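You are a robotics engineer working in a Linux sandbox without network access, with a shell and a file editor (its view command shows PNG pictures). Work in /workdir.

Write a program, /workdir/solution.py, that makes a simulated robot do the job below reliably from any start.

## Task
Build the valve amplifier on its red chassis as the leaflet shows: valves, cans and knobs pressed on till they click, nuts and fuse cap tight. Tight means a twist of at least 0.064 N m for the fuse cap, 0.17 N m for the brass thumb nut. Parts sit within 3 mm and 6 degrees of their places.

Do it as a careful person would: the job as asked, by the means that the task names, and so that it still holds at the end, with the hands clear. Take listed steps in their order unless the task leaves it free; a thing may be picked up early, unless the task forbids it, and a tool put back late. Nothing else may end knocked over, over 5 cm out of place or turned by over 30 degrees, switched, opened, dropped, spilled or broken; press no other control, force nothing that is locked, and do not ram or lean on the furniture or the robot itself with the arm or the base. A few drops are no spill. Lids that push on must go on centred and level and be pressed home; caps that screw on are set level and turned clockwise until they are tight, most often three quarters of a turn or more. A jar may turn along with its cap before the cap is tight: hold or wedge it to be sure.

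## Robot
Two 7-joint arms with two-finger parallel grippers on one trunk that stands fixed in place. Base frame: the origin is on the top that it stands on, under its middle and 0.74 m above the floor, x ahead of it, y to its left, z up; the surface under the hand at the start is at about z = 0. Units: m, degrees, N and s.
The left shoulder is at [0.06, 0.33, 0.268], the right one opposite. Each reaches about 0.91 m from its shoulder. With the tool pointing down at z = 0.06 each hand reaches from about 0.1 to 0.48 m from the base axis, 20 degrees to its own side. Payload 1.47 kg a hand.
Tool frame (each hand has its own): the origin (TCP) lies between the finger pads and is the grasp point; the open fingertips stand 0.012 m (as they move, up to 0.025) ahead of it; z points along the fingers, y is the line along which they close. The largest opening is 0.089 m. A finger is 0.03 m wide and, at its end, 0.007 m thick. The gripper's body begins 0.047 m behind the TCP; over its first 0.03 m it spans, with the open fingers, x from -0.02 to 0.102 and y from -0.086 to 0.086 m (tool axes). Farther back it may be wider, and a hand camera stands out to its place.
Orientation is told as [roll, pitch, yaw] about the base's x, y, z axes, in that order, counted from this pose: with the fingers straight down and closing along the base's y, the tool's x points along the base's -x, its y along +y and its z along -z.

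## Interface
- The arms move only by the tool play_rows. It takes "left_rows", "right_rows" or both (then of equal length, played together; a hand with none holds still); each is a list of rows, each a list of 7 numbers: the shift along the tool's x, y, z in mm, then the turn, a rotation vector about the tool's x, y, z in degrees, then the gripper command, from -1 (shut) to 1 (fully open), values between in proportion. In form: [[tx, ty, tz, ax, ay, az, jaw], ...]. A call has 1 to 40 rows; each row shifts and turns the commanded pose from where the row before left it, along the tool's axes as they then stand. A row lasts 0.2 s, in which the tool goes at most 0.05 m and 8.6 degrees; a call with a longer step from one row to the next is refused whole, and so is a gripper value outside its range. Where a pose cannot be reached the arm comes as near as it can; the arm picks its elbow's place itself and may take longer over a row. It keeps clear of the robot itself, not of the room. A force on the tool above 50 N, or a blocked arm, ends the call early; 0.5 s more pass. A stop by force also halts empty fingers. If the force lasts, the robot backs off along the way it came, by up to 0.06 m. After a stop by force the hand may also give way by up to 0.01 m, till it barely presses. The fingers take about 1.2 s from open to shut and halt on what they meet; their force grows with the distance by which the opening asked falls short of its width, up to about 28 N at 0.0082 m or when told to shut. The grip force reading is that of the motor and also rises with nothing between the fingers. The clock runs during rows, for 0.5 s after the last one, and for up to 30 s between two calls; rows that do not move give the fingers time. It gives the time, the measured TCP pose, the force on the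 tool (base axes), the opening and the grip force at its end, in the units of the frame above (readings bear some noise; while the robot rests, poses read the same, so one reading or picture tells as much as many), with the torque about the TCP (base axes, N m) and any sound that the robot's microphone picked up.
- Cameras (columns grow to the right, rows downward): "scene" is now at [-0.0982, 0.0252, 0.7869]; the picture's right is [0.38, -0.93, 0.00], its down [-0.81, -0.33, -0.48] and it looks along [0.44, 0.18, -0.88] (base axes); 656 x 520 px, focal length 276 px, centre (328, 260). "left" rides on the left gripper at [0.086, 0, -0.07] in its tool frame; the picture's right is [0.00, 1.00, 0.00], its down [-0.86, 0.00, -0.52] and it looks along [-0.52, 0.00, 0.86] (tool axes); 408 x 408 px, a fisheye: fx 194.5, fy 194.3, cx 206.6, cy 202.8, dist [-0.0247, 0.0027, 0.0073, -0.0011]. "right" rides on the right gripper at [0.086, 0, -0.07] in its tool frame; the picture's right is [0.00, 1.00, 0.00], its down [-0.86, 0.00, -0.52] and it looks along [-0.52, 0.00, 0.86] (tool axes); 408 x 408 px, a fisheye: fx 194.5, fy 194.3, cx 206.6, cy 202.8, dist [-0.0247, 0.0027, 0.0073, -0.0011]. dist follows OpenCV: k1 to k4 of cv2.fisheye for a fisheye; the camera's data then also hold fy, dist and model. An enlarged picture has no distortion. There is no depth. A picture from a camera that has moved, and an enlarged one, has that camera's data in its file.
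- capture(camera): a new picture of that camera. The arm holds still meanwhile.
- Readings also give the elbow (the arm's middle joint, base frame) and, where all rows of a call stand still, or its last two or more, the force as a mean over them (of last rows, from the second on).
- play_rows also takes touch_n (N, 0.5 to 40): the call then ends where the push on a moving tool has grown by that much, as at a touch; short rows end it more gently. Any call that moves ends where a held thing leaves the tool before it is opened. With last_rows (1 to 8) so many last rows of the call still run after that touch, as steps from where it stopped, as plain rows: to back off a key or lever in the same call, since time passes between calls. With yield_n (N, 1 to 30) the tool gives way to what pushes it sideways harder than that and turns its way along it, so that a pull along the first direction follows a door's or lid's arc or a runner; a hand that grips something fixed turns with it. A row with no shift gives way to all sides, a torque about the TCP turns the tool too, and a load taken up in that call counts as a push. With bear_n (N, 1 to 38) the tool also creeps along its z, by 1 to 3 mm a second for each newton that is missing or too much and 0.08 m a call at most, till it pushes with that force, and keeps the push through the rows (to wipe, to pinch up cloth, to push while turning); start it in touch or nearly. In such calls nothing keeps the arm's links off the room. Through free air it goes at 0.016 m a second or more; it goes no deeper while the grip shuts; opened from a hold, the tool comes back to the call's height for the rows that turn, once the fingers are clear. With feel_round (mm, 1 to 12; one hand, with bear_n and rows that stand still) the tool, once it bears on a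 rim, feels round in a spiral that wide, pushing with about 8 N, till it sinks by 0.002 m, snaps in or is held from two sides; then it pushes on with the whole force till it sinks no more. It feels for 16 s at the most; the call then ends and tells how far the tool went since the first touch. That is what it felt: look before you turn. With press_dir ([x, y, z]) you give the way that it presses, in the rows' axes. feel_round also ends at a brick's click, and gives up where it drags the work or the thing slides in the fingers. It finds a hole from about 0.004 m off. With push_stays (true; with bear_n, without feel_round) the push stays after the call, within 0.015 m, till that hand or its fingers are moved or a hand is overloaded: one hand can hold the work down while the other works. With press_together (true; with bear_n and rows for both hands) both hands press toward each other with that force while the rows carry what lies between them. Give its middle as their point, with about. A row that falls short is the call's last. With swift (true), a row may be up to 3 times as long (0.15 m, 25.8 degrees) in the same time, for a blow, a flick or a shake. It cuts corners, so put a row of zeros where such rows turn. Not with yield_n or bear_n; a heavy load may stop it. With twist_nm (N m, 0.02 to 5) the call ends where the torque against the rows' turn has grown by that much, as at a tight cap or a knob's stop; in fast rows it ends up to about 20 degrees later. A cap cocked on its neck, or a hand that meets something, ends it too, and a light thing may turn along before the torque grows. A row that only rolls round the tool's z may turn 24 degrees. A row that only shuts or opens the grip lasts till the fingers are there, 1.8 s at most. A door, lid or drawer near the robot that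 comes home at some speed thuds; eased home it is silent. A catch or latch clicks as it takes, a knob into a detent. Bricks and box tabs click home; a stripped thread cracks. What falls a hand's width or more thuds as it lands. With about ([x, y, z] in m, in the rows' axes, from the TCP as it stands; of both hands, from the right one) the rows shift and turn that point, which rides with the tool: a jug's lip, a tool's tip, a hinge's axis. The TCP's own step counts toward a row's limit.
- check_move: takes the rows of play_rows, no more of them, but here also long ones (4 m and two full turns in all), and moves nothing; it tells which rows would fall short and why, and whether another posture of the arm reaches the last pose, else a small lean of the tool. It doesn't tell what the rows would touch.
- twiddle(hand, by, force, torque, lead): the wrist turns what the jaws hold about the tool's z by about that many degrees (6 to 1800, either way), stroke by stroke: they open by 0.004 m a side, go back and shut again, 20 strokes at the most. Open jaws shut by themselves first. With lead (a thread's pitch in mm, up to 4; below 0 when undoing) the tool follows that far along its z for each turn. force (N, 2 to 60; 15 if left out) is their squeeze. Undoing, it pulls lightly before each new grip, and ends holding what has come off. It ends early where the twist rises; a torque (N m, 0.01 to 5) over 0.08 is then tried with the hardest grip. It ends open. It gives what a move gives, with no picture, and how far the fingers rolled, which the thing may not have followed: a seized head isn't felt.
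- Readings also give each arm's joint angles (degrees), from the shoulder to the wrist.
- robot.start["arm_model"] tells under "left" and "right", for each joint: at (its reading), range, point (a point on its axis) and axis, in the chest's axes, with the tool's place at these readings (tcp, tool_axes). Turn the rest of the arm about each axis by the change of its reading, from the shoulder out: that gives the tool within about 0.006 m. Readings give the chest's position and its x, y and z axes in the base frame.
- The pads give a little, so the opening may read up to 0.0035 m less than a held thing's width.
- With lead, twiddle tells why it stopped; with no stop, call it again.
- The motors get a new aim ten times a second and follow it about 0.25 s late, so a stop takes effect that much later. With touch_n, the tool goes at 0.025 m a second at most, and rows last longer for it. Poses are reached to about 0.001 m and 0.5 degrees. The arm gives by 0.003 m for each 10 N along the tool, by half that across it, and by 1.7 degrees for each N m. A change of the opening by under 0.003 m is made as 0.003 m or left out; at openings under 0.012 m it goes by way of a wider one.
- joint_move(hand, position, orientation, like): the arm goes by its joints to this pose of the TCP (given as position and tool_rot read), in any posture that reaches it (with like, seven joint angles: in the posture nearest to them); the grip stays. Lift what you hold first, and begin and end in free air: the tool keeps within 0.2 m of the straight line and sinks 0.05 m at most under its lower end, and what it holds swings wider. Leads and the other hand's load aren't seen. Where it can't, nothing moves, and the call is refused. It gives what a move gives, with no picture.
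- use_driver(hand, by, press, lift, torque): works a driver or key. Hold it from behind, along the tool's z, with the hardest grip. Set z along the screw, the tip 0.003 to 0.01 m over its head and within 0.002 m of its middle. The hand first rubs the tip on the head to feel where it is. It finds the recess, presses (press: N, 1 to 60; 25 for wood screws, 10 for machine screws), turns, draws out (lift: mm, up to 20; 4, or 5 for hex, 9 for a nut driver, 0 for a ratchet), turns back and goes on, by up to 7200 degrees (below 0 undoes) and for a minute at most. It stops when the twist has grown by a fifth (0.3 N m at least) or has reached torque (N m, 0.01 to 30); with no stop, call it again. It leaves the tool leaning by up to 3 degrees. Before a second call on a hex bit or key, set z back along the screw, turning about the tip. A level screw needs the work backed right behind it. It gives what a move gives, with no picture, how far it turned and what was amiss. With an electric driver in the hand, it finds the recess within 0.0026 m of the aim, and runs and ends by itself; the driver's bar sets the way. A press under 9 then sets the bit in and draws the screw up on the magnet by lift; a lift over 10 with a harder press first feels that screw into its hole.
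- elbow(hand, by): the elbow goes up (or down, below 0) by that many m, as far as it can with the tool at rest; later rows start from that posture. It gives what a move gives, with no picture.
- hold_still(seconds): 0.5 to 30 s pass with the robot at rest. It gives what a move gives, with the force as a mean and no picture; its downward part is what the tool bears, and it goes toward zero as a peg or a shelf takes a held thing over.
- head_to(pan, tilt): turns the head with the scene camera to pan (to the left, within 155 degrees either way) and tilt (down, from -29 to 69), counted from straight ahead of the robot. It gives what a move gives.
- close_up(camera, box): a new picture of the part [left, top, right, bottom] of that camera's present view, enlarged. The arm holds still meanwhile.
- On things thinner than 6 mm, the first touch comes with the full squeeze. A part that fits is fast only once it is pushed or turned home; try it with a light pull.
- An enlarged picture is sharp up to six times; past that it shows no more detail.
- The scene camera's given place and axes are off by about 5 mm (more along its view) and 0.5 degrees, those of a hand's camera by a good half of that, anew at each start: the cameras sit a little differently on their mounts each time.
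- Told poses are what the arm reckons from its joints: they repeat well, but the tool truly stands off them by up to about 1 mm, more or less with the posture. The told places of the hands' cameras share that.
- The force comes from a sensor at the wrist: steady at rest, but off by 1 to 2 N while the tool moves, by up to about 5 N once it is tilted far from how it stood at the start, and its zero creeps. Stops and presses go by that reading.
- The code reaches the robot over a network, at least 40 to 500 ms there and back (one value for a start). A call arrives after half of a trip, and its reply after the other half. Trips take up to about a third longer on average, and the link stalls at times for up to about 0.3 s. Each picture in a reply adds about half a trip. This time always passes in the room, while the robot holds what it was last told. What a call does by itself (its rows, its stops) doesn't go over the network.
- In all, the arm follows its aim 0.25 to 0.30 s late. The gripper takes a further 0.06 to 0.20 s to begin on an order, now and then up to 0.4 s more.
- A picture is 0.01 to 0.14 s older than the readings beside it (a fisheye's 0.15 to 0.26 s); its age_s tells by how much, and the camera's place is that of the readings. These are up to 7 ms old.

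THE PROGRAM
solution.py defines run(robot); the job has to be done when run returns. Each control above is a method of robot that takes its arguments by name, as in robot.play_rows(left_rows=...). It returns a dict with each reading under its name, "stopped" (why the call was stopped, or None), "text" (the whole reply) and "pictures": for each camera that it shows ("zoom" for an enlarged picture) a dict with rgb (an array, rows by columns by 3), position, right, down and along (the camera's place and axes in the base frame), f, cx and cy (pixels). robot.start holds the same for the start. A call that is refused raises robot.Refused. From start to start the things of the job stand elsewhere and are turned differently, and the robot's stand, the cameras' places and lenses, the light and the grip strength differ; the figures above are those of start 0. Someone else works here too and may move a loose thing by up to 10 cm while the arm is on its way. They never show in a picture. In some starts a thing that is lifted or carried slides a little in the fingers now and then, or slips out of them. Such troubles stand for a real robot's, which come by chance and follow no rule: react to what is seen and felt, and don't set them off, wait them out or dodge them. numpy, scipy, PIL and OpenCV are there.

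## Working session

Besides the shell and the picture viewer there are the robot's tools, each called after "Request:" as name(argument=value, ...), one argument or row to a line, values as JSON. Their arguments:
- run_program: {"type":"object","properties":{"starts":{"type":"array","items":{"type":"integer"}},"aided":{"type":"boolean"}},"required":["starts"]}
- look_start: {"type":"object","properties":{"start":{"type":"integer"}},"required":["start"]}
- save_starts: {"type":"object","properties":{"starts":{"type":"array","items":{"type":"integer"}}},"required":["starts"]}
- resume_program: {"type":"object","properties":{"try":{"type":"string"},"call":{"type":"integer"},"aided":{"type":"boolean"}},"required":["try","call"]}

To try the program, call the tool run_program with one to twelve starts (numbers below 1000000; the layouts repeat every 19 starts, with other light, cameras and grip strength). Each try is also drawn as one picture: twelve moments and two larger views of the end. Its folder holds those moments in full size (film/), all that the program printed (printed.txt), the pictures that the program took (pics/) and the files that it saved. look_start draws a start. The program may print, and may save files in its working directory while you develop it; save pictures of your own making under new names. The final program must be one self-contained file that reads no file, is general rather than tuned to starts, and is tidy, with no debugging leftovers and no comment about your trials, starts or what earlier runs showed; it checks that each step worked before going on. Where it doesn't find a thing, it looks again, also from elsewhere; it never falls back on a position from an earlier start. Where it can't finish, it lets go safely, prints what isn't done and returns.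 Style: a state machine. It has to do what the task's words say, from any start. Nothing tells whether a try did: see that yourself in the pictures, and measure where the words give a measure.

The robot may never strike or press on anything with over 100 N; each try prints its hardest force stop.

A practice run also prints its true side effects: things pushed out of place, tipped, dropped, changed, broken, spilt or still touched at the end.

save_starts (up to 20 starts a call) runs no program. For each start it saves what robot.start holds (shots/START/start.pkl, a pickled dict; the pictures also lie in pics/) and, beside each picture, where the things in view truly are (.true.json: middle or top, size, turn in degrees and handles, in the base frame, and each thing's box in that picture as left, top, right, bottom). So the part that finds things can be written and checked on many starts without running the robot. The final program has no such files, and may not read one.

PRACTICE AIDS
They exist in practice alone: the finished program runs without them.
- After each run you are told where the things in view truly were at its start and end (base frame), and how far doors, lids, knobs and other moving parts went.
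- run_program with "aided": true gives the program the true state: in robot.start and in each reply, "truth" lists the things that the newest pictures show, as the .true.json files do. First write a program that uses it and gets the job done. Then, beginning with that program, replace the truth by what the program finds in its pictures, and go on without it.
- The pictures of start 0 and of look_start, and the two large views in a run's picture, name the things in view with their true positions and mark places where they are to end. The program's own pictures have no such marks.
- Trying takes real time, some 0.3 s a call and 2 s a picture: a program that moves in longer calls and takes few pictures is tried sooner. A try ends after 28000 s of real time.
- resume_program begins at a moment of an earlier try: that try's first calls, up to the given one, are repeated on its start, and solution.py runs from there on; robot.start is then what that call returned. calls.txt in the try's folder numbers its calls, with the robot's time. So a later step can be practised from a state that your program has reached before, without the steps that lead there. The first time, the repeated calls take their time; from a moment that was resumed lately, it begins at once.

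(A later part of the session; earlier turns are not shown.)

```bash
cd /workdir/dev; cat src/60_plan.py
```

```text
# ---------------------------------------------------------------------------------------------- planning

TIP = tip_depth(0.025)
PAD_CORNERS = np.array([[x, 0, z] for x in (-PAD_WIDTH / 2, PAD_WIDTH / 2) for z in (TIP - PAD_LENGTH, TIP)])
RELEASE = 0.010                 # how much wider than a part the fingers open to let go of it
PASSING, STANDING, LAYING = 1.5, 5, 9    # the costs of passing a part on, and of putting it down upright or otherwise;
                                         # one unit is a little less room or a poorer grip


@dataclass
class Hold:
    """How a part lies in the fingers, in tool axes. The fields may have a row for each of many holds."""
    kind: Round | Plate
    centre: np.ndarray
    axis: np.ndarray
    width: np.ndarray
    cost: np.ndarray

    def __getitem__(self, rows):
        return Hold(self.kind, *(np.asarray(values)[rows] for values in (self.centre, self.axis, self.width, self.cost)))

    def tool_pose(self, centre, axes):
        """The tool's pose that gives the part this centre and these axes."""
        R = axes @ np.swapaxes(frame(self.axis, np.cross([0, 1, 0], self.axis) + 1e-3 * UP), -1, -2)
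        return centre - (R @ self.centre[..., None])[..., 0], R

    def aimed(self, R, target):
        """The tool's pose nearest to the given axes that puts the part where the target is."""
        axis = R @ self.axis
        across = np.cross(axis, target.axis * np.sign(axis @ target.axis))
        R = rotation(unit(across) * np.degrees(np.arcsin(np.linalg.norm(across)))) @ R
        return target.centre - R @ self.centre, R

    def part(self, p, R):
        return Part(self.kind, p + R @ self.centre, R @ self.axis)

    def skin(self):
        return Part(self.kind, self.centre, self.axis).skin(0.006)

    def as_taken(self, part, p, R):
        """This hold, as it comes out when the fingers close on the part at this pose and square it up."""
        if abs(self.axis[1]) > 0.5:
            return replace(self, centre=(part.centre - p) @ R * [1, 0, 1])
        axis = unit(part.axis @ R * [1, 0, 1])
        return replace(self, centre=(part.centre - p) @ R * [1, 0, 1], axis=axis * np.sign(axis @ self.axis))

    def slipped(self, change):
        """This hold after the part slid along the tool's z and x (mm) and tipped between the pads (degrees)."""
        along, across, tip = np.moveaxis(change[..., None], -2, 0)
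        turn = Rotation.from_rotvec(tip * [0, 1, 0], degrees=True)
        pivot = self.centre + self.axis * np.clip(self.pad_span(), -self.kind.length / 2, self.kind.length / 2).mean()
        centre = self.centre + (along * UP + across * [1, 0, 0]) * MM
        return replace(self, centre=pivot + turn.apply(centre - pivot), axis=turn.apply(self.axis))

    def toll(self, change):
        """How much better a change must fit a picture to be believed. One picture tells little of depth and tilt,
        and a part slides most readily along the fingers or along itself."""
        z, x, tip = change.T
        askew = np.minimum(np.abs(x), np.abs(x * self.axis[2] - z * self.axis[0]) + 0.2 * np.abs(x))
        return 0.01 * np.hypot(x, z) + (0.02 if self.kind is GUARD else 0.08) * askew + 0.02 * np.abs(tip) + 0.09 * marked(change)

    def pad_span(self):
        """From where to where the pads reach along the part's axis."""
        along = np.sum((PAD_CORNERS - self.centre[..., None, :]) * self.axis[..., None, :], -1)
        return along.min(-1), along.max(-1)


def marked(change):
    """Whether a change in a hold is greater than the camera's own errors could make it seem."""
    z, x, tip = change.T
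    return (np.hypot(x, z) > 2.2) | (np.abs(tip) > 4)


@cache
def holds_of(kind):
    """The ways of holding a kind of part, each with a cost for how little of the pads it uses."""
    if kind is GUARD:
        along, depth, pitch = grid(np.arange(-25, 26) * 0.005, np.array([0.008, 0.006, 0.004, 0.002]), [-30, -10, 0, 10, 30])
        axes = rotation(pitch[:, None] * [0, 1, 0])[:, :, 0]
        centres = (tip_depth(2 * kind.radius) - depth)[:, None] * UP + along[:, None] * axes
        holds = Hold(kind, centres, axes, 0 * along + 2 * kind.radius, 30 * np.abs(along) + 0.004 / depth + 0.5 * (pitch != 0))
        return holds[(pitch != 0) | (np.abs(along) < 0.041)]
    reach, step = kind.length / 2, np.clip(kind.length / 12, 0.0015, 0.005)
    angle, along, beside = grid(np.radians(np.arange(0, 360, 15)), np.arange(-reach - 0.012, reach + 0.012, step),
                                np.arange(-4, 5) * (0.003 if kind.radius > 0.005 else 0.002))
    axes = np.c_[np.sin(angle), 0 * angle, -np.cos(angle)]
    centres = TIP * UP - along[:, None] * axes - beside[:, None] * np.cross([0, 1, 0], axes)
    heights = np.arange(0.25 * MM - reach, reach, 0.5 * MM)
    x, _, z = np.moveaxis(centres[:, None] + heights[:, None] * axes[:, None], -1, 0)
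    inside = np.minimum(PAD_WIDTH / 2 - np.abs(x), np.minimum(TIP - z, z - TIP + PAD_LENGTH))
    radii = kind.radius_at(heights) * (inside > 0)
    widths = 2 * radii.max(1)
    touching = (inside > 0) & (radii > widths[:, None] / 2 - 0.6 * MM)
    margin, contact = (inside * touching).max(1) + 1e-9, touching.sum(1) * 0.5 * MM + 1e-9
    off_centre = (x * touching).sum(1) * 0.5 * MM / contact
    costs = 0.5 * (0.004 / margin) ** 2 + 0.5 * (0.005 / contact) ** 2 + 0.3 * (off_centre / 0.01) ** 2 + 3 * np.abs(centres[:, 0])
    rows = (widths > 1.7 * kind.radius) & (costs < 2.5) & (z.min(1) - kind.radius * np.abs(axes[:, 0]) > -0.034)
    depths, flat = np.arange(-5, 8, 3) * MM, kind.radius_at([0.3 * MM - reach, reach - 0.3 * MM]).min()
    x, depth = grid(np.arange(-3, 4) * 0.003, depths[(depths > 0) | (flat + depths > 0.008)])
    by_the_ends = (np.c_[x, 0 * x, tip_depth(kind.length) - depth], np.tile([0.0, 1, 0], (len(x), 1)), 0 * x + kind.length,
                   1 + 50 * np.abs(x) + 80 * kind.radius * np.exp(-depth / 0.006))
    return Hold(kind, *(np.concatenate([some[rows], more]) for some, more in zip((centres, axes, widths, costs), by_the_ends)))


def attitudes(part):
    """All the axes of a part that come to the same."""
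    if part.kind is GUARD:
        return frame(np.array([part.axis, -part.axis]), part.shape.axes(part.axis)[:, 2])
    return frame(part.axis, UP + [1e-3, 0, 0]) @ rotation(np.arange(0, 360, 10.0)[:, None] * UP)


def crowding(gap, enough):
    return np.where(gap < 0.5 * MM, np.inf, 2 * np.maximum(0, 1 - gap / enough) ** 2)


def leaning(R, most=52):
    lean = angle_between(R[..., 2], -UP)
    return np.where(lean > most, np.inf, (lean / 45) ** 2)


class Planner:
    """Chooses hands, holds and poses for one step of the leaflet; without a step, for putting a part aside."""

    def __init__(self, rig, bench, mover, kind, step=None):
        self.rig, self.bench, self.mover, self.step = rig, bench, mover, step
        self.holds = holds_of(kind)
        self.tried = []     # the poses in which the part has been picked up, fitted or turned
        self.origin = None  # the part as it lay before it was first picked up
        self.leeway = 0.0   # how far the fingers may seem to cut into things, once there has been no other way
        self.untakeable = {hand: np.full(len(self.holds.cost), step is None) for hand in OTHER}
        self.fitting_costs = {hand: self.costs_of_fitting(hand) if step else self.holds.cost + np.inf for hand in OTHER}

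    def round_place(self, hand):
        """What a hand has to keep clear of at the part's place."""
        return self.mover.obstacles(hand, self.step, self.bench.seated(self.step).centre)

    def staleness(self, p, R):
        """The cost of poses that are like those already tried; half of it if the hand is turned the other way round."""
        cost = np.zeros(len(p))
        for (tried_p, tried_R), (way, toll) in itertools.product(self.tried, (([1, 1, 1], 1.5), ([-1, -1, 1], 0.75))):
            cost += toll * ((np.linalg.norm(p - tried_p, axis=1) < 0.01) & (np.abs(R * way - tried_R).max((1, 2)) < 0.3))
        return cost

    def strain(self, hand, p, R, openings, solids):
        """The cost of coming down to each pose and going up again: a long reach, joints near their limits, little room."""
        arm, cost = self.rig.arms[hand], np.full(len(p), np.inf)
        flat = [solid for solid in solids if solid.half[1] > 0.05 and solid.half[2] < 0.01]
        others = [solid for solid in solids if not any(solid is one for one in flat)]
        for opening in np.unique(openings):
            rows = np.flatnonzero(openings == opening)
            points = np.vstack([hand_points(opening), finger_points(max(opening - RELEASE, 0))])
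            gap = np.full(len(rows), 0.006)
            for out, up in ((0, 0), (0.015, 0), (0, 0.025), (0.04, 0), (0, 0.06)):
                gap = np.minimum(gap, gaps(points, p[rows] + out * upward(R[rows]) + up * UP, R[rows], others, 0.006) + self.leeway)
                rows, gap = rows[gap > 0.5 * MM], gap[gap > 0.5 * MM]
            cost[rows] = crowding(gap, 0.006) + crowding(room(points, p[rows], R[rows], flat, 0.003) + self.leeway, 0.003) / 2
        rows = np.isfinite(cost)
        q, ease = arm.solve(p[rows], R[rows])
        wrist_room = clearance(arm.forward(q)[2][:, 5], self.bench.standing()) - 0.05
        cost[rows] += shortfall(ease) + crowding(wrist_room, 0.025) + (np.linalg.norm(p[rows] - arm.foot, axis=1) / 0.7) ** 4
        return cost

    def fitting_options(self, hand, holds):
        """For each of the holds and each way round, the tool's pose with the part at its place, and the cost."""
        target = self.bench.seated(self.step)
        axes = attitudes(target)
        index, way = grid(np.arange(len(holds.cost)), np.arange(len(axes)))
        p, R = holds[index].tool_pose(target.centre, axes[way])
        cost = 2 * np.sqrt(leaning(R))
        rows = np.flatnonzero(np.isfinite(cost))
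        cost[rows] += self.strain(hand, p[rows], R[rows], holds.width[index[rows]] + RELEASE, self.round_place(hand))
        return p, R, cost

    def costs_of_fitting(self, hand):
        """The cost of fitting the part from each hold; only those that are square to the pads are gone into."""
        holds = self.holds
        beside = np.abs(np.cross(holds.centre - TIP * UP, holds.axis)[:, 1])
        upright = holds.axis[:, 2] < -0.99
        likely = np.where(upright, np.isin(np.rint(beside / MM), (0, 6)), (beside < 0.004) & (holds.axis[:, 2] < -0.7))
        rows = np.flatnonzero(np.abs(holds.axis[:, 2]) < 0.01 if holds.kind is GUARD else likely & (holds.cost < 1.5))
        costs = np.full(len(holds.cost), np.inf)
        costs[rows] = self.fitting_options(hand, holds[rows])[2].reshape(len(rows), -1).min(1)
        return costs + holds.cost

    def rule_out(self, hand, hold):
        """Remembers that the hand could not get to the place with a hold at this angle."""
        self.fitting_costs[hand][angle_between(self.holds.axis, hold.axis) < 8] = np.inf

    def rule_out_passing(self, hand, hold):
        """Remembers that the other hand found no way to take the part over at the angle that seemed best."""
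        best = self.passing_costs(hand, hold[None]).argmin()
        self.untakeable[OTHER[hand]] |= angle_between(self.holds.axis, self.holds.axis[best]) < 8

    def fittings(self, hand, hold):
        """The cost of fitting the part as the hand holds it, and the poses in which to try it, the best first."""
        if np.isinf(self.fitting_costs[hand][angle_between(self.holds.axis, hold.axis) < 8]).all():
            return np.inf, []
        p, R, cost = self.fitting_options(hand, hold[None])
        cost += angle_between(R[:, :, 0], self.rig.pose(hand)[1][:, 0]) / 1500
        hover = p + self.step.hover * UP
        cost += 0.8 * self.bench.hides(hover + R @ hold.centre, hover + R @ self.rig.cameras[hand].place)
        best = best_of(cost, p, R, lambda rows: self.staleness(p[rows], R[rows]))
        return cost.min(), [(p[i], R[i]) for i, _ in itertools.islice(best, 8)]

    def has_room(self, hand, hold, pose):
        openings = np.array([hold.width + RELEASE])
        return np.isfinite(self.strain(hand, *stacked([pose]), openings, self.round_place(hand))[0])

    def putting_costs(self, holds):
        """The cost of putting the part down from each hold, and of fitting it from the best hold after that."""
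        best = min(10, *(costs.min() for costs in self.fitting_costs.values()))
        return holds.cost + best + np.where(holds.axis[..., 2] < -0.6, STANDING, LAYING)

    def onward_costs(self, hand):
        """For each hold, the cost of fitting the part from it or of putting it down for a better one."""
        return np.minimum(self.fitting_costs[hand], self.putting_costs(self.holds))

    def passing_costs(self, hand, holds):
        """For each of the hand's holds and each of the other hand's, the cost of passing the part on, and of what follows."""
        space = self.holds.pad_span()[0] - holds.pad_span()[1][:, None]
        cost = self.holds.cost + self.onward_costs(OTHER[hand]) + np.clip(0.006 - space, 0, None) * 60
        cost[:, self.untakeable[OTHER[hand]] | (self.holds.axis[:, 2] > -0.6)] = np.inf
        awkward = PASSING + 0.4 * (holds.axis[:, :1] > 0.5)
        return np.where((space > 0) & (holds.axis[:, 2:] > -0.15) & (np.abs(holds.axis[:, 1:2]) < 0.5), cost + awkward, np.inf)

    def picks(self, part):
        """Yields ways to pick the part up, as (hand, hold, opening, pose), the best with what follows first."""
        holds, axes = self.holds, attitudes(part)
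        index, way = grid(np.arange(len(holds.cost)), np.arange(len(axes)))
        p, R = holds[index].tool_pose(part.centre, axes[way])
        rows = np.isfinite(leaning(R)) & (placed(PAD_CORNERS, p, R)[..., 2].min(1) > -0.01)
        index, p, R = index[rows], p[rows], R[rows]
        _, first, alike = np.unique(R.round(3).reshape(-1, 9) + 0, axis=0, return_index=True, return_inverse=True)
        cost = holds.cost[index] + 0.7 * leaning(R) + self.staleness(p, R)
        options = []
        for hand, arm in self.rig.arms.items():
            onward = np.minimum(self.onward_costs(hand), self.passing_costs(hand, holds).min(1))
            in_reach = arm.solve(np.tile(part.centre, (len(first), 1)), R[first])[1][alike] > -10
            onward += 0.4 * (hand != nearer_hand(part.centre))
            for play, toll in ((0.016, 0), (0.008, 0.3)):
                options.append((np.full(len(p), hand), np.minimum(holds.width[index] + play, FULL_OPENING), index, p, R,
                                np.where(in_reach, cost + onward[index] + toll, np.inf)))
        hands, openings, index, p, R, cost = map(np.concatenate, zip(*options))
        solids = {hand: self.mover.obstacles(hand, part, part.centre) for hand in OTHER}

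        def strain(rows):
            extra = np.zeros(len(rows))
            for hand in np.unique(hands[rows]):
                own = rows[hands[rows] == hand]
                extra[hands[rows] == hand] = self.strain(hand, p[own], R[own], openings[own], solids[hand])
            return extra

        for i, _ in best_of(cost, p, R, strain):
            yield str(hands[i]), holds[index[i]], openings[i], (p[i], R[i])

    def drags(self, part):
        """Yields (hand, pose, shift) for drawing the part toward open ground with the shut fingertips on its top."""
        skin, shifts = part.skin(), 0.04 * heading(np.arange(0, 360, 20.0))
        walls = [solid for solid in self.bench.solids(part) if solid.top > skin[:, 2].min() + 0.003]
        rooms = clearance(np.linspace(0, shifts, 6)[:, :, None] + skin, walls).min(2)
        free = (rooms.min(0) > min(0, rooms[0, 0] - MM)) & (rooms[0] > -0.004)
        way, yaw, lean = grid(np.flatnonzero(free), np.arange(0, 360, 30.0), [-25, 0, 25])
        R = pointing_down(yaw) @ rotation(lean[:, None] * [1, 0, 0])
        p = np.r_[part.centre[:2], skin[:, 2].max()] - tip_depth(0) * R[:, :, 2]
        cost = leaning(R) - 60 * np.minimum(rooms[-1, way], 0.04) + self.staleness(p, R)
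        for hand in sorted(OTHER, key=lambda hand: hand != nearer_hand(part.centre)):
            solids = self.mover.obstacles(hand, part, part.centre)

            def strain(rows):
                return sum(self.strain(hand, p[rows] + share * shifts[way[rows]], R[rows], 0.0 * rows, solids) for share in (0, 0.5, 1))

            for i, _ in itertools.islice(best_of(cost, p, R, strain), 5):
                yield hand, (p[i], R[i]), shifts[way[i]]

    def handovers(self, hand, hold):
        """Yields the other hand's hold and both hands' poses for passing the part on in the air, the best first."""
        costs = self.passing_costs(hand, hold[None])[0]
        taker, other = self.holds[costs.argmin()], OTHER[hand]
        points = {hand: hand_points(hold.width + RELEASE), other: hand_points(taker.width + 0.024)}
        own = cKDTree(placed(points[hand], *hold.tool_pose(np.zeros(3), np.eye(3))))
        turns = [turn for turn in (90, 270, 0, 180) if own.query(
            placed(points[other], *taker.tool_pose(np.zeros(3), rotation(turn * UP)))[np.abs(points[other][:, 2]) > 0.026])[0].min() > 0.008]
        y, swing, rise, roll, turn = grid([-0.06, 0.03], [-30, 0, 30], [0, 20, 45, 70], np.arange(0, 360, 15.0), turns)
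        toward = heading(np.sign(self.rig.arms[other].foot[1]) * 90 + swing)
        axis = toward * np.cos(np.radians(rise))[:, None] + UP * np.sin(np.radians(rise))[:, None]
        axes = frame(axis) @ rotation(roll[:, None] * UP)
        centres = np.c_[np.interp(rise, [0, 45], [0.35, 0.31]), y, 0.25 + 0 * y]
        poses = {hand: hold.tool_pose(centres, axes), other: taker.tool_pose(centres, axes @ rotation(turn[:, None] * UP))}
        cost = 0.5 * (turn % 180 == 0) + np.abs(swing) / 150 + sum(0.2 * leaning(R, 100) for _, R in poses.values())
        solids = self.bench.solids()

        def strain(rows):
            return sum(shortfall(self.rig.arms[who].solve(p[rows], R[rows])[1] / 2)
                       + crowding(room(points[who], p[rows], R[rows], solids, 0.03) - 0.01, 0.02) for who, (p, R) in poses.items())

        for i, _ in best_of(cost, *poses[hand], strain):
            yield taker, {who: (p[i], R[i]) for who, (p, R) in poses.items()}

    def resting_places(self, hand, hold):
        """Yields poses in which to set the part down on the bench or on a mat, where both hands can get at it if may be;
        failing that, back where it came from."""
        kind, solids = hold.kind, self.mover.obstacles(hand)
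        x, y = grid(np.arange(0.16, 0.5, 0.02), np.arange(-0.3, 0.7, 0.02))
        spots = np.c_[x, y, 0 * x]
        mats = [board.solids()[0] for board in self.bench.boards.values() if board.kind is not LEAD_BOARD]
        from_edges = np.array([replace(mat, half=mat.half + UP).distance(spots) for mat in mats] + [x + 1])
        spots[:, 2] = BOARD * (from_edges.min(0) < 0)
        others = [solid for solid in solids if not any(np.array_equal(solid.centre, mat.centre) for mat in mats)]
        free = np.minimum(clearance(spots + 0.004 * UP, others), np.abs(from_edges).min(0)) - np.hypot(kind.length / 2, kind.radius)
        worth = np.where(free > 0.015, np.minimum(free, 0.05) * 40, -np.inf)
        for who, arm in self.rig.arms.items():
            ease = arm.solve(spots, pointing_down(bearing(spots - arm.foot)))[1]
            worth -= np.minimum(shortfall(ease / 2), 5 + 9 * (who == hand)) + (np.linalg.norm(spots - arm.foot, axis=1) / 0.6) ** 4
            worth -= 15 * np.maximum(0, 0.27 - np.linalg.norm(spots - arm.foot, axis=1))
        rests = [(UP, 0), (-UP, 4)] * (kind is not GUARD) + [(heading(way), 3) for way in np.arange(0, 360, 45.0)]
        places = [(Part(kind, spots[spot] - kind.underside(axis[None])[..., 2].min() * UP, axis), toll - worth[spot])
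                  for spot, (axis, toll) in itertools.product(np.argsort(-worth)[:40:4], rests)]
        options = []
        for part, toll in [*places, (self.origin, 12)]:
            p, R = hold.tool_pose(part.centre, attitudes(part))
            options.append((p, R, toll + leaning(R, 60)))
        p, R, cost = map(np.concatenate, zip(*options))
        openings = np.full(len(p), min(hold.width + RELEASE, FULL_OPENING))
        for i, _ in best_of(cost, p, R, lambda rows: self.strain(hand, p[rows] + 0.002 * UP, R[rows], openings[rows], solids)):
            yield p[i], R[i]

    def strokes(self):
        """Yields (hand, hold, first pose, angle) of the longest turns that a hand can give the screwed part, the best first."""
        part = self.bench.seated(self.step)
        part.centre -= self.step.thread * MM * UP
        axes = frame(UP, heading(np.arange(0, -720, -5.0)))
        options = []
        for hand, lean in itertools.product(OTHER, range(-75, 76, 15)):
            axis = rotation([0, lean, 0]) @ -UP
            hold = Hold(part.kind, TIP * UP - (part.kind.length / 2 - 0.0085) * axis, axis, 2 * part.kind.radius, 0)
            p, R = hold.tool_pose(part.centre, axes)
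            openings = np.full(72, hold.width + RELEASE)
            strain = np.tile(self.strain(hand, p[:72], R[:72], openings, self.round_place(hand)), 2) + self.staleness(p, R)
            for first, count in itertools.product(range(72), (3, 4, 6, 8, 10, 12, 16, 20, 24, 30, 36, 44, 52, 60)):
                cost = strain[first:first + count + 1].max() + 6 / np.sqrt(count) + abs(lean) / 22
                options += [(cost, (hand, lean), first, count, hold, (p[first], R[first]))] if np.isfinite(cost) else []
        tried = []
        for _, way, first, count, hold, pose in sorted(options, key=lambda option: option[0]):
            alike = [(start - first) % 72 + span <= count for other, start, span in tried if other == way]
            if len(alike) < 3 and not any(alike):
                tried.append((way, first, count))
                yield way[0], hold, pose, 5.0 * count
```

```bash
cd /workdir/dev; cat src/70_job.py
```

```text
# ---------------------------------------------------------------------------------------------- the state machine

class State(Enum):
    """Each state is carried out by the method of Job that has its name, which gives the next state."""
    SURVEY = auto()
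    CHOOSE = auto()
    SEARCH = auto()
    INSPECT = auto()
    PICK = auto()
    CLEAR_WAY = auto()
    DRAG = auto()
    DECIDE = auto()
    PASS_OVER = auto()
    PUT_DOWN = auto()
    FIT = auto()
    TIGHTEN = auto()
    RECOVER = auto()
    FINISH = auto()
    DONE = auto()


PATIENCE = 14   # setbacks in one step before the job is given up
SURVEYED = (RECTIFIER, POWER_VALVE, SMALL_VALVE, CAN, GUARD, NUT, CAP, KNOB)


class Job:
    def __init__(self, robot):
        self.rig = Rig(robot)
        self.bench = Bench(self.rig.arms.values())
        self.mover = Mover(self.rig, self.bench)
        self.eyes = Eyes(self.rig, self.bench, self.mover)
        self.to_do = list(LEAFLET)
        self.surveyed = False
        self.setbacks = 0             # in this step
        self.misses = 0               # tries at fitting the part or passing it on since this hand took it
        self.planner = None
        self.part = None              # the loose part that is being gone for
        self.hand = self.hold = None  # who holds it, and how
        self.last_seen = None         # where a part went missing
        self.places = []              # where a missing part is yet to be looked for

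    def run(self):
        state = State.SURVEY
        while state is not State.DONE:
            try:
                state = getattr(self, state.name.lower())()
            except (Setback, ValueError, cv2.error) as setback:
                self.setbacks += 1
                print(f"{self.to_do[0].name if self.to_do else 'finish'}: {setback}")
                state = State.RECOVER if self.setbacks < PATIENCE + 4 else State.DONE
        print("Not done: " + ", ".join(step.name for step in self.to_do) if self.to_do else "The amplifier is built.")

    # ------------------------------------------------------------------ holding and letting go

    def take(self, hand, hold):
        self.hand, self.hold = hand, hold
        self.mover.load[hand] = hold.skin()

    def grips(self, hand, width):
        return -0.005 < self.rig.opening(hand) - width < 0.003

    def check_grip(self):
        if not self.grips(self.hand, self.hold.width):
            raise Setback("the part has slipped")

    def look_at_hold(self):
        """Checks the grip and how the part lies in it. Gives the distance by which the part has slid."""
        self.check_grip()
        before = self.hold.centre
        self.take(self.hand, self.eyes.check_hold(self.hand, self.hold))
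        return np.linalg.norm(self.hold.centre - before)

    def let_go(self):
        self.rig.grip(self.hand, min(max(self.hold.width, self.rig.opening(self.hand)) + RELEASE, FULL_OPENING))
        self.mover.load[self.hand], self.hold = NO_POINTS, None

    def step_done(self):
        self.to_do.pop(0)
        self.setbacks, self.planner, self.last_seen, self.places, self.bench.strictness = 0, None, None, [], 1
        return State.CHOOSE

    # ------------------------------------------------------------------ finding

    def survey(self):
        sightings = [self.eyes.find_chassis()]
        for side in SIDES:
            self.eyes.calibrate(nearer_hand(side), sightings)
            self.eyes.survey(side, 0.22, SURVEYED)
        self.bench.loose += self.bench.in_stands(FUSE)
        self.surveyed, self.setbacks = True, 0
        return State.CHOOSE

    def choose(self):
        if not self.to_do:
            return State.FINISH
        step = self.to_do[0]
        if self.planner is None or self.planner.step is not step:
            self.planner = Planner(self.rig, self.bench, self.mover, step.kind, step)
        if step in self.bench.fitted:
            return State.TIGHTEN
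        alike = [part for part in self.bench.loose if part.kind is step.kind]
        if not alike or len(alike) < self.bench.needed(step.kind) and (self.places or self.last_seen is not None):
            return State.SEARCH
        self.part = max(alike, key=lambda part: part.score + 0.5 * self.bench.over_deck(part.centre))
        return State.INSPECT

    def search(self):
        """Looks for a missing part in one more place: near where it was last, then all over, from new sides each time."""
        bench, kind = self.bench, self.to_do[0].kind
        if not self.places:
            if self.last_seen is None:
                bench.mistaken, bench.strictness = [], max(0.7, bench.strictness - 0.1)
            self.places = [(side, 0.22) for side in (*SIDES, MIDDLE)] + [(bench.chassis.at([0, 0, z + 1]), 0.15) for z in (DECK, TOPS)]
            if self.last_seen is not None:
                self.places.sort(key=lambda place: np.linalg.norm((place[0] - self.last_seen)[:2]))
                self.places.insert(2 * bench.over_deck(self.last_seen), (self.last_seen * [1, 1, 0], 0.13))
            self.places += [(place, 0.22) for place in OUTSKIRTS]
            self.last_seen = None
        self.eyes.survey(*self.places.pop(0), [kind], 60 * self.setbacks)
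        if not self.places and not any(part.kind is kind for part in bench.loose):
            raise Setback(f"no {kind.name} was found")
        return State.CHOOSE

    def inspect(self):
        seen = self.eyes.inspect(self.part)
        if seen is None:
            self.last_seen = self.part.centre
            return State.CHOOSE
        moved, self.part = np.linalg.norm(seen.centre - self.part.centre), seen
        return State.PICK if moved < 0.015 else State.INSPECT

    # ------------------------------------------------------------------ handling

    def pick(self):
        rig, part = self.rig, self.part
        for hand, hold, opening, pose in itertools.islice(self.planner.picks(part), 8):
            self.mover.make_room(hand, part.centre)
            rig.jaws[hand] = opening
            up = upward(pose[1])
            hover = lifted(pose, (part.skin() @ up).max() + 0.012 - (placed(finger_points(opening), *pose) @ up).min())
            if self.mover.go(hand, hover, [pose, lifted(pose, 0.05)]):
                break
        else:
            return State.CLEAR_WAY
        self.planner.tried.append(pose)
        if short := self.mover.feel_way(hand, pose):
            if short > 0.003:
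                raise Setback("the fingers met something on their way to the part")
            rig.shift(hand, MM * UP)
        rig.grip(hand, 0)
        if not self.grips(hand, hold.width):
            part.score = part.kind.sure
            raise Setback("the fingers did not close on the part as they should")
        self.bench.loose.remove(part)
        self.misses, self.planner.origin = 0, self.planner.origin or part
        self.take(hand, hold.as_taken(part, *rig.pose(hand)))
        rig.shift(hand, 0.05 * UP)
        self.check_grip()
        return State.DECIDE

    def clear_way(self):
        """Goes for the neighbour that keeps the fingers from the part, to use it or to put it aside."""
        bench, skin = self.bench, self.part.skin()
        everything = bench.loose
        for other in sorted(everything, key=lambda other: other.distance(skin).min()):
            if other is not self.part and other.distance(skin).min() < 0.05:
                bench.loose = [part for part in everything if part is not other]
                helps = any(self.planner.picks(self.part))
                bench.loose = everything
                if helps and self.setbacks < PATIENCE:
                    if other.kind is not self.part.kind:
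                        self.planner = Planner(self.rig, bench, self.mover, other.kind)
                    self.part, self.setbacks = other, self.setbacks + 1
                    return State.INSPECT
        self.part.score, self.planner.leeway = self.part.kind.sure, min(self.planner.leeway + MM, 0.003)
        if self.planner.leeway > MM and self.setbacks < PATIENCE:
            return State.DRAG
        raise Setback(f"the fingers cannot get at the {self.part.kind.name}")

    def drag(self):
        """Draws a part that the fingers cannot get round out into the open."""
        rig, part = self.rig, self.part
        for hand, pose, shift in self.planner.drags(part):
            self.mover.make_room(hand, part.centre)
            rig.jaws[hand] = 0
            if self.mover.go(hand, lifted(pose, 0.015), [pose, (pose[0] + shift, pose[1])]):
                break
        else:
            raise Setback(f"the {part.kind.name} cannot be drawn out")
        self.planner.tried.append(pose)
        self.mover.feel_way(hand, lifted(pose, -0.005))
        self.hand, (p, R) = hand, rig.pose(hand)
        self.press(3, rig.rows(hand, line((p, R), (p + shift, R), 0.003, 8)))
        rig.shift(hand, 0.05 * UP)
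        part.centre = part.centre + 0.7 * shift
        self.setbacks += 1
        return State.INSPECT

    def decide(self):
        fitting = self.planner.fittings(self.hand, self.hold)[0]
        passing = self.planner.passing_costs(self.hand, self.hold[None]).min()
        if min(fitting, passing) > self.planner.putting_costs(self.hold) or self.misses >= 3 or self.setbacks >= PATIENCE:
            return State.PUT_DOWN
        return State.FIT if fitting <= passing else State.PASS_OVER

    def pass_over(self):
        """The other hand takes the part by its top, so that it can hold it upright."""
        rig, giver, taker = self.rig, self.hand, OTHER[self.hand]
        self.misses += 1
        for hold, poses in itertools.islice(self.planner.handovers(giver, self.hold), 8):
            rig.jaws[taker] = hold.width + 0.024
            axis = poses[giver][1] @ self.hold.axis
            waiting = poses[taker][0] + 0.07 * axis, poses[taker][1]
            if (self.mover.go(giver, poses[giver], [drawn_back(poses[giver], 0.06)])
                    and self.mover.go(taker, waiting, [poses[taker]], meeting=True)):
                break
        else:
            self.planner.rule_out_passing(giver, self.hold)
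            raise Setback("the hands found no way to meet")
        slid = self.look_at_hold()
        if slid > 0.007 or slid > 0.002 and hold.pad_span()[0] < self.hold.pad_span()[1] + 0.001:
            raise Setback("the part has slid in the fingers")
        part = self.hold.part(*rig.pose(giver))
        p, R = hold.aimed(poses[taker][1], part)
        rig.move(taker, p + (hold.kind.length / 2 - hold.pad_span()[0] + 0.008) * part.axis, R)
        if short := self.mover.feel_way(taker, (p, R)):
            if short > 0.004:
                raise Setback("the second hand met something on its way to the part")
            rig.shift(taker, MM * part.axis)
        rig.grip(taker, 0)
        if not self.grips(taker, hold.width):
            raise Setback("the second hand did not get hold of the part")
        self.let_go()
        self.take(taker, hold.as_taken(part, *rig.pose(taker)))
        self.misses = 0
        rig.move(giver, *drawn_back(rig.pose(giver), 0.06))
        self.check_grip()
        return State.DECIDE

    def put_down(self):
        rig, hand = self.rig, self.hand
        for pose in itertools.islice(self.planner.resting_places(hand, self.hold), 12):
            if self.mover.go(hand, lifted(pose, 0.03), [pose]):
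                break
        else:
            raise Setback("found nowhere to put the part down")
        self.mover.feel_way(hand, lifted(pose, -0.008))
        self.bench.loose.append(replace(self.hold.part(*rig.pose(hand)), score=self.hold.kind.sure + 1))
        self.let_go()
        rig.move(hand, *lifted(rig.pose(hand), 0.05))
        self.setbacks += 1
        return State.CHOOSE if self.setbacks < PATIENCE else State.FINISH

    # ------------------------------------------------------------------ fitting

    def fit(self):
        rig, hand, step = self.rig, self.hand, self.planner.step
        self.eyes.check_chassis(hand)
        self.mover.make_room(hand, self.bench.seated(step).centre)
        pose = self.reach_place()
        slid = self.look_at_hold()
        pose = self.hold.aimed(pose[1], self.bench.seated(step))
        if slid > 0.003 and not self.planner.has_room(hand, self.hold, pose):
            raise Setback("the part has slid in the fingers")
        self.mover.feel_way(hand, lifted(pose, step.hover - 0.016))
        self.misses, rig.clicked = self.misses + 1, False
        self.planner.tried.append(pose)
        if not step.clicks:
            self.press(3, [rig.row(hand)] * int(step.hover / 0.003))
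        if step.clicks or self.above_seat() > 0.003:
            self.press(step.push, [rig.row(hand)] * 3, feel_round=4 if self.misses == 1 else 5)
        if step.kind is GUARD:
            self.swing_onto_studs()
        if not (self.clicks_home() if step.clicks else self.seated()):
            raise Setback("the part did not go home")
        self.bench.fitted.append(step)
        self.planner.tried.clear()
        self.let_go()
        rig.shift(hand, 0.05 * UP)
        return State.TIGHTEN if step.twist else self.step_done()

    def reach_place(self):
        """Takes the part to just over its place, if need be by way of the parking place. Gives the tool's pose for the seat."""
        hand = self.hand
        for _ in range(2):
            for pose in self.planner.fittings(hand, self.hold)[1]:
                if self.mover.go(hand, lifted(pose, self.planner.step.hover), [lifted(pose, -0.003)]):
                    return pose
            self.mover.park(hand)
        self.planner.rule_out(hand, self.hold)
        raise Setback(f"the {hand} hand cannot get to the place")

    def press(self, force, rows, **options):
        down = [float(v) for v in -UP @ self.rig.pose(self.hand)[1]]
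        return self.rig.play(self.hand, rows, bear_n=force, press_dir=down, **options)

    def above_seat(self):
        return self.hold.part(*self.rig.pose(self.hand)).centre[2] - self.planner.step.seat * MM

    def clicks_home(self):
        """Whether the part has clicked; if it is nearly home, it is pressed harder till it does."""
        rig = self.rig
        if not rig.clicked and self.above_seat() < 0.007:
            self.press(38, [rig.row(self.hand)] * 10)
            rig.play(self.hand, [rig.row(self.hand)])
        return rig.clicked

    def seated(self):
        """Whether the held part is in its seat, as the hand feels or, as it may have slid, as the camera sees."""
        self.check_grip()
        seat = self.planner.step.seat
        return self.sits(self.hold, seat) or self.sits(self.eyes.check_hold(self.hand, self.hold), seat)

    def sits(self, hold, height):
        """Whether a part that is held so stands straight in its place, at this height in mm.
        The guard cannot go lower than its seat, so there it may well seem to."""
        part, seated = hold.part(*self.rig.pose(self.hand)), self.bench.seated(self.planner.step)
        return ((-0.01 if hold.kind is GUARD else -0.0035) < part.centre[2] - height * MM < 0.0035
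                and np.linalg.norm((part.centre - seated.centre)[:2]) < 0.006 and abs(part.axis @ seated.axis) > 0.98)

    def swing_onto_studs(self):
        """With one end on its stud, the guard is swung to and fro about it till the other end drops too."""
        for post in POSTS:
            if self.above_seat() > 0.003:
                self.swing(self.bench.chassis.at([*post, 0]), 0.2 * np.r_[1:4, 4:-5:-1, -2, 0], self.planner.step.push)

    def swing(self, pivot, angles, force, **options):
        return self.press(force, self.rig.rows(self.hand, swung(self.rig.pose(self.hand), pivot, angles)), **options)

    def reach_for_turning(self):
        """Puts open fingers round the part. Gives their hold on it, and where and how long their strokes are."""
        rig = self.rig
        self.eyes.check_chassis(self.hand)
        for hand, hold, start, angle in itertools.islice(self.planner.strokes(), 30):
            centre = hold.part(*start).centre
            self.mover.make_room(hand, centre)
            rig.jaws[hand] = hold.width + RELEASE
            if self.mover.go(hand, lifted(start, 0.025), swung(start, centre, np.linspace(0, angle, 4))):
                self.hand = hand
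                self.planner.tried.append(start)
                if self.mover.feel_way(hand, start) > 0.003:
                    raise Setback("the fingers met something on their way to the part")
                return hold, start, angle
        raise Setback("no hand can get at the part to turn it")

    def tighten(self):
        """Turns the part clockwise stroke by stroke, bearing lightly on it, till it is felt to stand the twist."""
        hold, start, angle = self.reach_for_turning()
        rig, hand, step = self.rig, self.hand, self.planner.step
        stiff, tight, total = False, False, 0
        while not tight and total < 3600:
            slack = self.twist(hold)
            rig.grip(hand, 0)
            if not self.grips(hand, hold.width):
                self.bench.fitted.remove(step)
                self.last_seen = rig.pose(hand)[0]
                raise Setback("the part is not in its place")
            if stiff:
                stiff, tight = False, self.winds_up(hold, min(angle, 30), slack + step.twist)
            else:
                angles = np.linspace(0, angle, int(angle / 8.3) + 2)[1:]
                stiff = self.swing(hold.part(*rig.pose(hand)).centre, angles, 4, twist_nm=step.twist)
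            if not tight:
                start, turned = self.swing_back(hold, start, 22 if angle > 100 else 8)
                total += max(turned, 10)
        self.hold = hold
        home = tight and self.sits(self.eyes.check_hold(hand, hold), step.seat - step.thread)
        self.let_go()
        rig.shift(hand, 0.04 * UP)
        if not home:
            raise Setback("the part is not screwed home")
        return self.step_done()

    def twist(self, hold):
        """The torque that the wrist reads about the axis of a part that is held so."""
        rig, R = self.rig, self.rig.pose(self.hand)[1]
        return (rig.torque(self.hand) @ R - np.cross(hold.centre, rig.force(self.hand) @ R)) @ hold.axis

    def winds_up(self, hold, angle, twist):
        """Turns on by little steps, for the angle at most. Tells whether the part then stands the twist at rest."""
        for _ in range(int(angle / 1.5)):
            pose = self.rig.pose(self.hand)
            self.rig.follow(self.hand, swung(pose, hold.part(*pose).centre, [1.5] * 3))
            if self.twist(hold) > twist:
                return True
        return False

    def swing_back(self, hold, start, pace):
        """Opens the fingers and takes them back to the start of a stroke, which is moved along their closing line
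        to where the part has drawn them. Gives that start, and the angle of the stroke."""
        rig, hand = self.rig, self.hand
        p, R = rig.pose(hand)
        start = start[0] + R[:, 1] * ((hold.part(p, R).centre - hold.part(*start).centre) @ R[:, 1]), start[1]
        turned = (bearing(start[1][:, 1]) - bearing(R[:, 1]) + 10) % 360 - 10
        rig.grip(hand, hold.width + RELEASE)
        angles = np.linspace(0, -turned, int(abs(turned) / pace) + 2)[1:]
        rig.follow(hand, swung(rig.pose(hand), hold.part(*rig.pose(hand)).centre, angles), swift=True)
        rig.move(hand, *start)
        return start, turned

    # ------------------------------------------------------------------ troubles, and the end

    def recover(self):
        """Frees both hands, and goes on from how things stand."""
        rig = self.rig
        if self.hold is not None and rig.opening(self.hand) < 0.0012:
            self.last_seen, self.places = rig.pose(self.hand)[0], []
            self.let_go()
        for hand in sorted(OTHER, key=lambda hand: hand == self.hand):
            if not self.mover.parked(hand):
                self.mover.back_off(hand)
        if self.surveyed and self.bench.lost and self.setbacks < PATIENCE:
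            self.eyes.find_chassis()
        if self.hold is not None:
            if not self.grips(self.hand, self.hold.width):
                return State.PUT_DOWN
            self.look_at_hold()
            return State.DECIDE
        if self.setbacks >= PATIENCE or not self.to_do:
            return State.FINISH
        return State.CHOOSE if self.surveyed else State.SURVEY

    def finish(self):
        for hand in OTHER:
            self.mover.park(hand)
        return State.DONE


def run(robot):
    Job(robot).run()
```

Request:
resume_program(
  try="030_start126",
  call=322,
  aided=true,
)

```text
start 126: the program ran to its end; ended at 1366 s after 922 calls; force stops 0; side effects: none; picture: runs/033_start126/film.png
truly, at the start (base frame, m): amplifier chassis middle [0.275, 0.225, 0.077], turned -90.0 degrees; fuse middle [0.23, 0.01, 0.025], turned -90.0 degrees; valve guard middle [0.375, -0.07, 0.02], turned -90.0 degrees; small valve middle [0.346, 0.47, 0.02], turned -36.0 degrees; screening can middle [0.361, 0.392, 0.023], turned -177.0 degrees; power valve middle [0.31, 0.048, 0.024], turned -128.0 degrees; small valve middle [0.246, 0.422, 0.02], turned 46.0 degrees; screening can middle [0.278, 0.596, 0.023], turned 35.0 degrees; power valve middle [0.282, -0.103, 0.025], turned -107.0 degrees; rectifier valve middle [0.1, -0.044, 0.015], turned -10.0 degrees; cream knob middle [0.393, 0.583, 0.019], turned -1.0 degrees; cream knob middle [0.196, 0.587, 0.019], turned -77.0 degrees; cream knob middle [0.294, 0.541, 0.019], turned 147.0 degrees; fuse cap middle [0.23, -0.045, 0.025], turned -90.0 degrees; brass thumb nut middle [0.254, -0.2, 0.016], turned 58.0 degrees; brass thumb nut middle [0.223, -0.129, 0.016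], turned 3.0 degrees
truly, at the end (base frame, m): amplifier chassis middle [0.275, 0.225, 0.077], turned -90.0 degrees; fuse middle [0.23, 0.01, 0.025], turned -90.0 degrees; valve guard middle [0.291, 0.213, 0.064], turned -90.0 degrees; screening can middle [0.27, 0.261, 0.077], turned 130.0 degrees; power valve middle [0.269, 0.146, 0.088], turned 117.0 degrees; screening can middle [0.27, 0.307, 0.077], turned -70.0 degrees; power valve middle [0.269, 0.201, 0.088], turned 126.0 degrees; rectifier valve middle [0.332, 0.225, 0.082], turned 157.0 degrees; cream knob middle [0.393, 0.583, 0.019], turned -1.0 degrees; cream knob middle [0.294, 0.541, 0.019], turned 147.0 degrees; fuse cap middle [0.23, -0.045, 0.025], turned -90.0 degrees; brass thumb nut middle [0.254, -0.2, 0.016], turned 58.0 degrees; brass thumb nut middle [0.223, -0.129, 0.016], turned 3.0 degrees; blue patch lead middle [0.468, 0.593, 0.011]; blue plug middle [0.449, 0.496, 0.015], turned 49.0 degrees; red patch lead middle [0.54, 0.592, 0.011]
guard: no valve guard was found
guard: no valve guard was found
guard: no valve guard was found
guard: no valve guard was found
guard: no valve guard was found
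guard: no valve guard was found
guard: no valve guard was found
guard: no valve guard was found
no valve guard was found
dev stop
end t=1366 calls=922 real=1911 cpu=325  search search search search search put_down search search Xsearch@165 search search search search search search search search Xsearch@263 search search search search search search search Xsearch@355 !out of reach@356 search search search search search search search Xsearch@453 search search search search search search search Xsearch@545 search search search search search search search Xsearch@640 !out of reach@641 search search search search search search search Xsearch@738 search search search search search search search Xsearch@830 search search search search search search search Xsearch@922
```

```bash
cd /workdir/dev; cat f.sh; cd ../runs/033_start126; grep -v "close_up\|check_move" log.txt | grep -n "==\|INSPECT\|HOLD\|SURVEY\|SETBACK\| [LR] phi\| [LR] end" | cut -c1-260 | head -60
```

```text
f () 
{ 
    awk -v a=$2 -v b=$3 '{n=$1; gsub(/[\[\]]/,"",n); if (n+0>=a && n+0<=b) print}' $1/log.txt | grep -v "cpu " | sed 's/play_rows //; s/press_dir=\[[^]]*\]//; s/stopped in row \([0-9]*\) ([a-z]* hand):/STOP\1/; s/_rows//g' | cut -c1-${4:-230}
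}
1:   [0] == SURVEY rectifier
10:   [26] SURVEY [('thumb nut', [222, -130, 17], 2.06), ('thumb nut', [253, -201, 18], 2.05), ('fuse cap', [224, -44, 28], 1.44)]
18:   [49] SURVEY [('thumb nut', [222, -130, 17], 2.06), ('thumb nut', [253, -201, 18], 2.05), ('knob', [391, 583, 21], 1.74), ('knob', [294, 541, 21], 1.65), ('knob', [196, 587, 21], 1.51), ('fuse cap', [224, -44, 28], 1.44), ('screening can', [456, 457, 24],
20:   [49] == CHOOSE guard
22:   [49] == SEARCH guard
26:   [63] SURVEY [('thumb nut', [222, -130, 17], 2.06), ('thumb nut', [253, -201, 18], 2.05), ('knob', [391, 583, 21], 1.74), ('knob', [294, 541, 21], 1.65), ('knob', [196, 587, 21], 1.51), ('fuse cap', [224, -44, 28], 1.44), ('screening can', [456, 457, 24],
28:   [63] == CHOOSE guard
30:   [63] == SEARCH guard
34:   [77] SURVEY [('thumb nut', [222, -130, 17], 2.06), ('thumb nut', [253, -201, 18], 2.05), ('knob', [391, 583, 21], 1.74), ('knob', [294, 541, 21], 1.65), ('knob', [196, 587, 21], 1.51), ('fuse cap', [224, -44, 28], 1.44), ('screening can', [456, 457, 24],
36:   [77] == CHOOSE guard
38:   [77] == SEARCH guard
41:   [89] SURVEY [('thumb nut', [222, -130, 17], 2.06), ('thumb nut', [253, -201, 18], 2.05), ('knob', [391, 583, 21], 1.74), ('knob', [294, 541, 21], 1.65), ('knob', [196, 587, 21], 1.51), ('fuse cap', [224, -44, 28], 1.44), ('screening can', [456, 457, 24],
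43:   [89] == CHOOSE guard
45:   [89] == SEARCH guard
48:   [95] SURVEY [('thumb nut', [222, -130, 17], 2.06), ('thumb nut', [253, -201, 18], 2.05), ('knob', [391, 583, 21], 1.74), ('knob', [294, 541, 21], 1.65), ('knob', [196, 587, 21], 1.51), ('fuse cap', [224, -44, 28], 1.44), ('screening can', [456, 457, 24],
50:   [95] == CHOOSE guard
52:   [95] == SEARCH guard
55:   [101] SURVEY [('thumb nut', [222, -130, 17], 2.06), ('thumb nut', [253, -201, 18], 2.05), ('knob', [391, 583, 21], 1.74), ('knob', [294, 541, 21], 1.65), ('valve guard', [300, 210, 105], 1.64), ('knob', [196, 587, 21], 1.51), ('fuse cap', [224, -44, 28],
57:   [101] == CHOOSE guard
59:   [101] == INSPECT guard
62:   [107] INSPECT valve guard [300.4 210.1 105.2] -> [300.8 209.8 104.6] [0.02, -1.0, -0.01] s1.69 err[-0.2  0.8  0.6] tilt 90/29
64:   [107] == PICK guard
69:   [112]  L phi80[30,66]x-45
71:   [112] == DECIDE guard
73:   [112] == PUT_DOWN guard
79:   [117] == CHOOSE guard
81:   [117] == INSPECT guard
84:   [123] INSPECT valve guard [314.8 210.5 128.4] -> None
86:   [123] == CHOOSE guard
88:   [123] == SEARCH guard
92:   [137] SURVEY [('thumb nut', [222, -130, 17], 2.06), ('thumb nut', [253, -201, 18], 2.05), ('knob', [391, 583, 21], 1.74), ('knob', [294, 541, 21], 1.65), ('knob', [196, 587, 21], 1.51), ('fuse cap', [224, -44, 28], 1.44), ('screening can', [456, 457, 24]
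94:   [137] == CHOOSE guard
96:   [137] == SEARCH guard
100:   [151] SURVEY [('thumb nut', [222, -130, 17], 2.06), ('thumb nut', [253, -201, 18], 2.05), ('knob', [391, 583, 21], 1.74), ('knob', [294, 541, 21], 1.65), ('knob', [196, 587, 21], 1.51), ('fuse cap', [224, -44, 28], 1.44), ('screening can', [456, 457, 24
102:   [151] == CHOOSE guard
104:   [151] == SEARCH guard
108:   [165] SURVEY [('thumb nut', [222, -130, 17], 2.06), ('thumb nut', [253, -201, 18], 2.05), ('knob', [391, 583, 21], 1.74), ('knob', [294, 541, 21], 1.65), ('knob', [196, 587, 21], 1.51), ('fuse cap', [224, -44, 28], 1.44), ('screening can', [456, 457, 24
109:   [165] SETBACK no valve guard was found
110:   [165] == RECOVER guard
112:   [165] == CHOOSE guard
114:   [165] == SEARCH guard
118:   [179] SURVEY [('thumb nut', [222, -130, 17], 2.06), ('thumb nut', [253, -201, 18], 2.05), ('knob', [391, 583, 21], 1.74), ('knob', [294, 541, 21], 1.65), ('knob', [196, 587, 21], 1.51), ('fuse cap', [224, -44, 28], 1.44), ('screening can', [456, 457, 24
120:   [179] == CHOOSE guard
122:   [179] == SEARCH guard
125:   [185] SURVEY [('thumb nut', [222, -130, 17], 2.06), ('thumb nut', [253, -201, 18], 2.05), ('knob', [391, 583, 21], 1.74), ('knob', [294, 541, 21], 1.65), ('knob', [196, 587, 21], 1.51), ('fuse cap', [224, -44, 28], 1.44), ('screening can', [456, 457, 24
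127:   [185] == CHOOSE guard
129:   [185] == SEARCH guard
132:   [191] SURVEY [('thumb nut', [222, -130, 17], 2.06), ('thumb nut', [253, -201, 18], 2.05), ('knob', [391, 583, 21], 1.74), ('knob', [294, 541, 21], 1.65), ('knob', [196, 587, 21], 1.51), ('fuse cap', [224, -44, 28], 1.44), ('screening can', [456, 457, 24
134:   [191] == CHOOSE guard
136:   [191] == SEARCH guard
139:   [197] SURVEY [('thumb nut', [222, -130, 17], 2.06), ('thumb nut', [253, -201, 18], 2.05), ('knob', [391, 583, 21], 1.74), ('knob', [294, 541, 21], 1.65), ('knob', [196, 587, 21], 1.51), ('fuse cap', [224, -44, 28], 1.44), ('screening can', [456, 457, 24
141:   [197] == CHOOSE guard
143:   [197] == SEARCH guard
146:   [209] SURVEY [('thumb nut', [222, -130, 17], 2.06), ('thumb nut', [253, -201, 18], 2.05), ('knob', [391, 583, 21], 1.74), ('knob', [294, 541, 21], 1.65), ('knob', [196, 587, 21], 1.51), ('fuse cap', [224, -44, 28], 1.44), ('screening can', [456, 457, 24
148:   [209] == CHOOSE guard
150:   [209] == SEARCH guard
154:   [223] SURVEY [('thumb nut', [222, -130, 17], 2.06), ('thumb nut', [253, -201, 18], 2.05), ('knob', [391, 583, 21], 1.74), ('knob', [294, 541, 21], 1.65), ('knob', [196, 587, 21], 1.51), ('fuse cap', [224, -44, 28], 1.44), ('screening can', [456, 457, 24
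156:   [223] == CHOOSE guard
158:   [223] == SEARCH guard
161:   [235] SURVEY [('thumb nut', [222, -130, 17], 2.06), ('thumb nut', [253, -201, 18], 2.05), ('knob', [391, 583, 21], 1.74), ('knob', [294, 541, 21], 1.65), ('knob', [196, 587, 21], 1.51), ('fuse cap', [224, -44, 28], 1.44), ('screening can', [456, 457, 24
```

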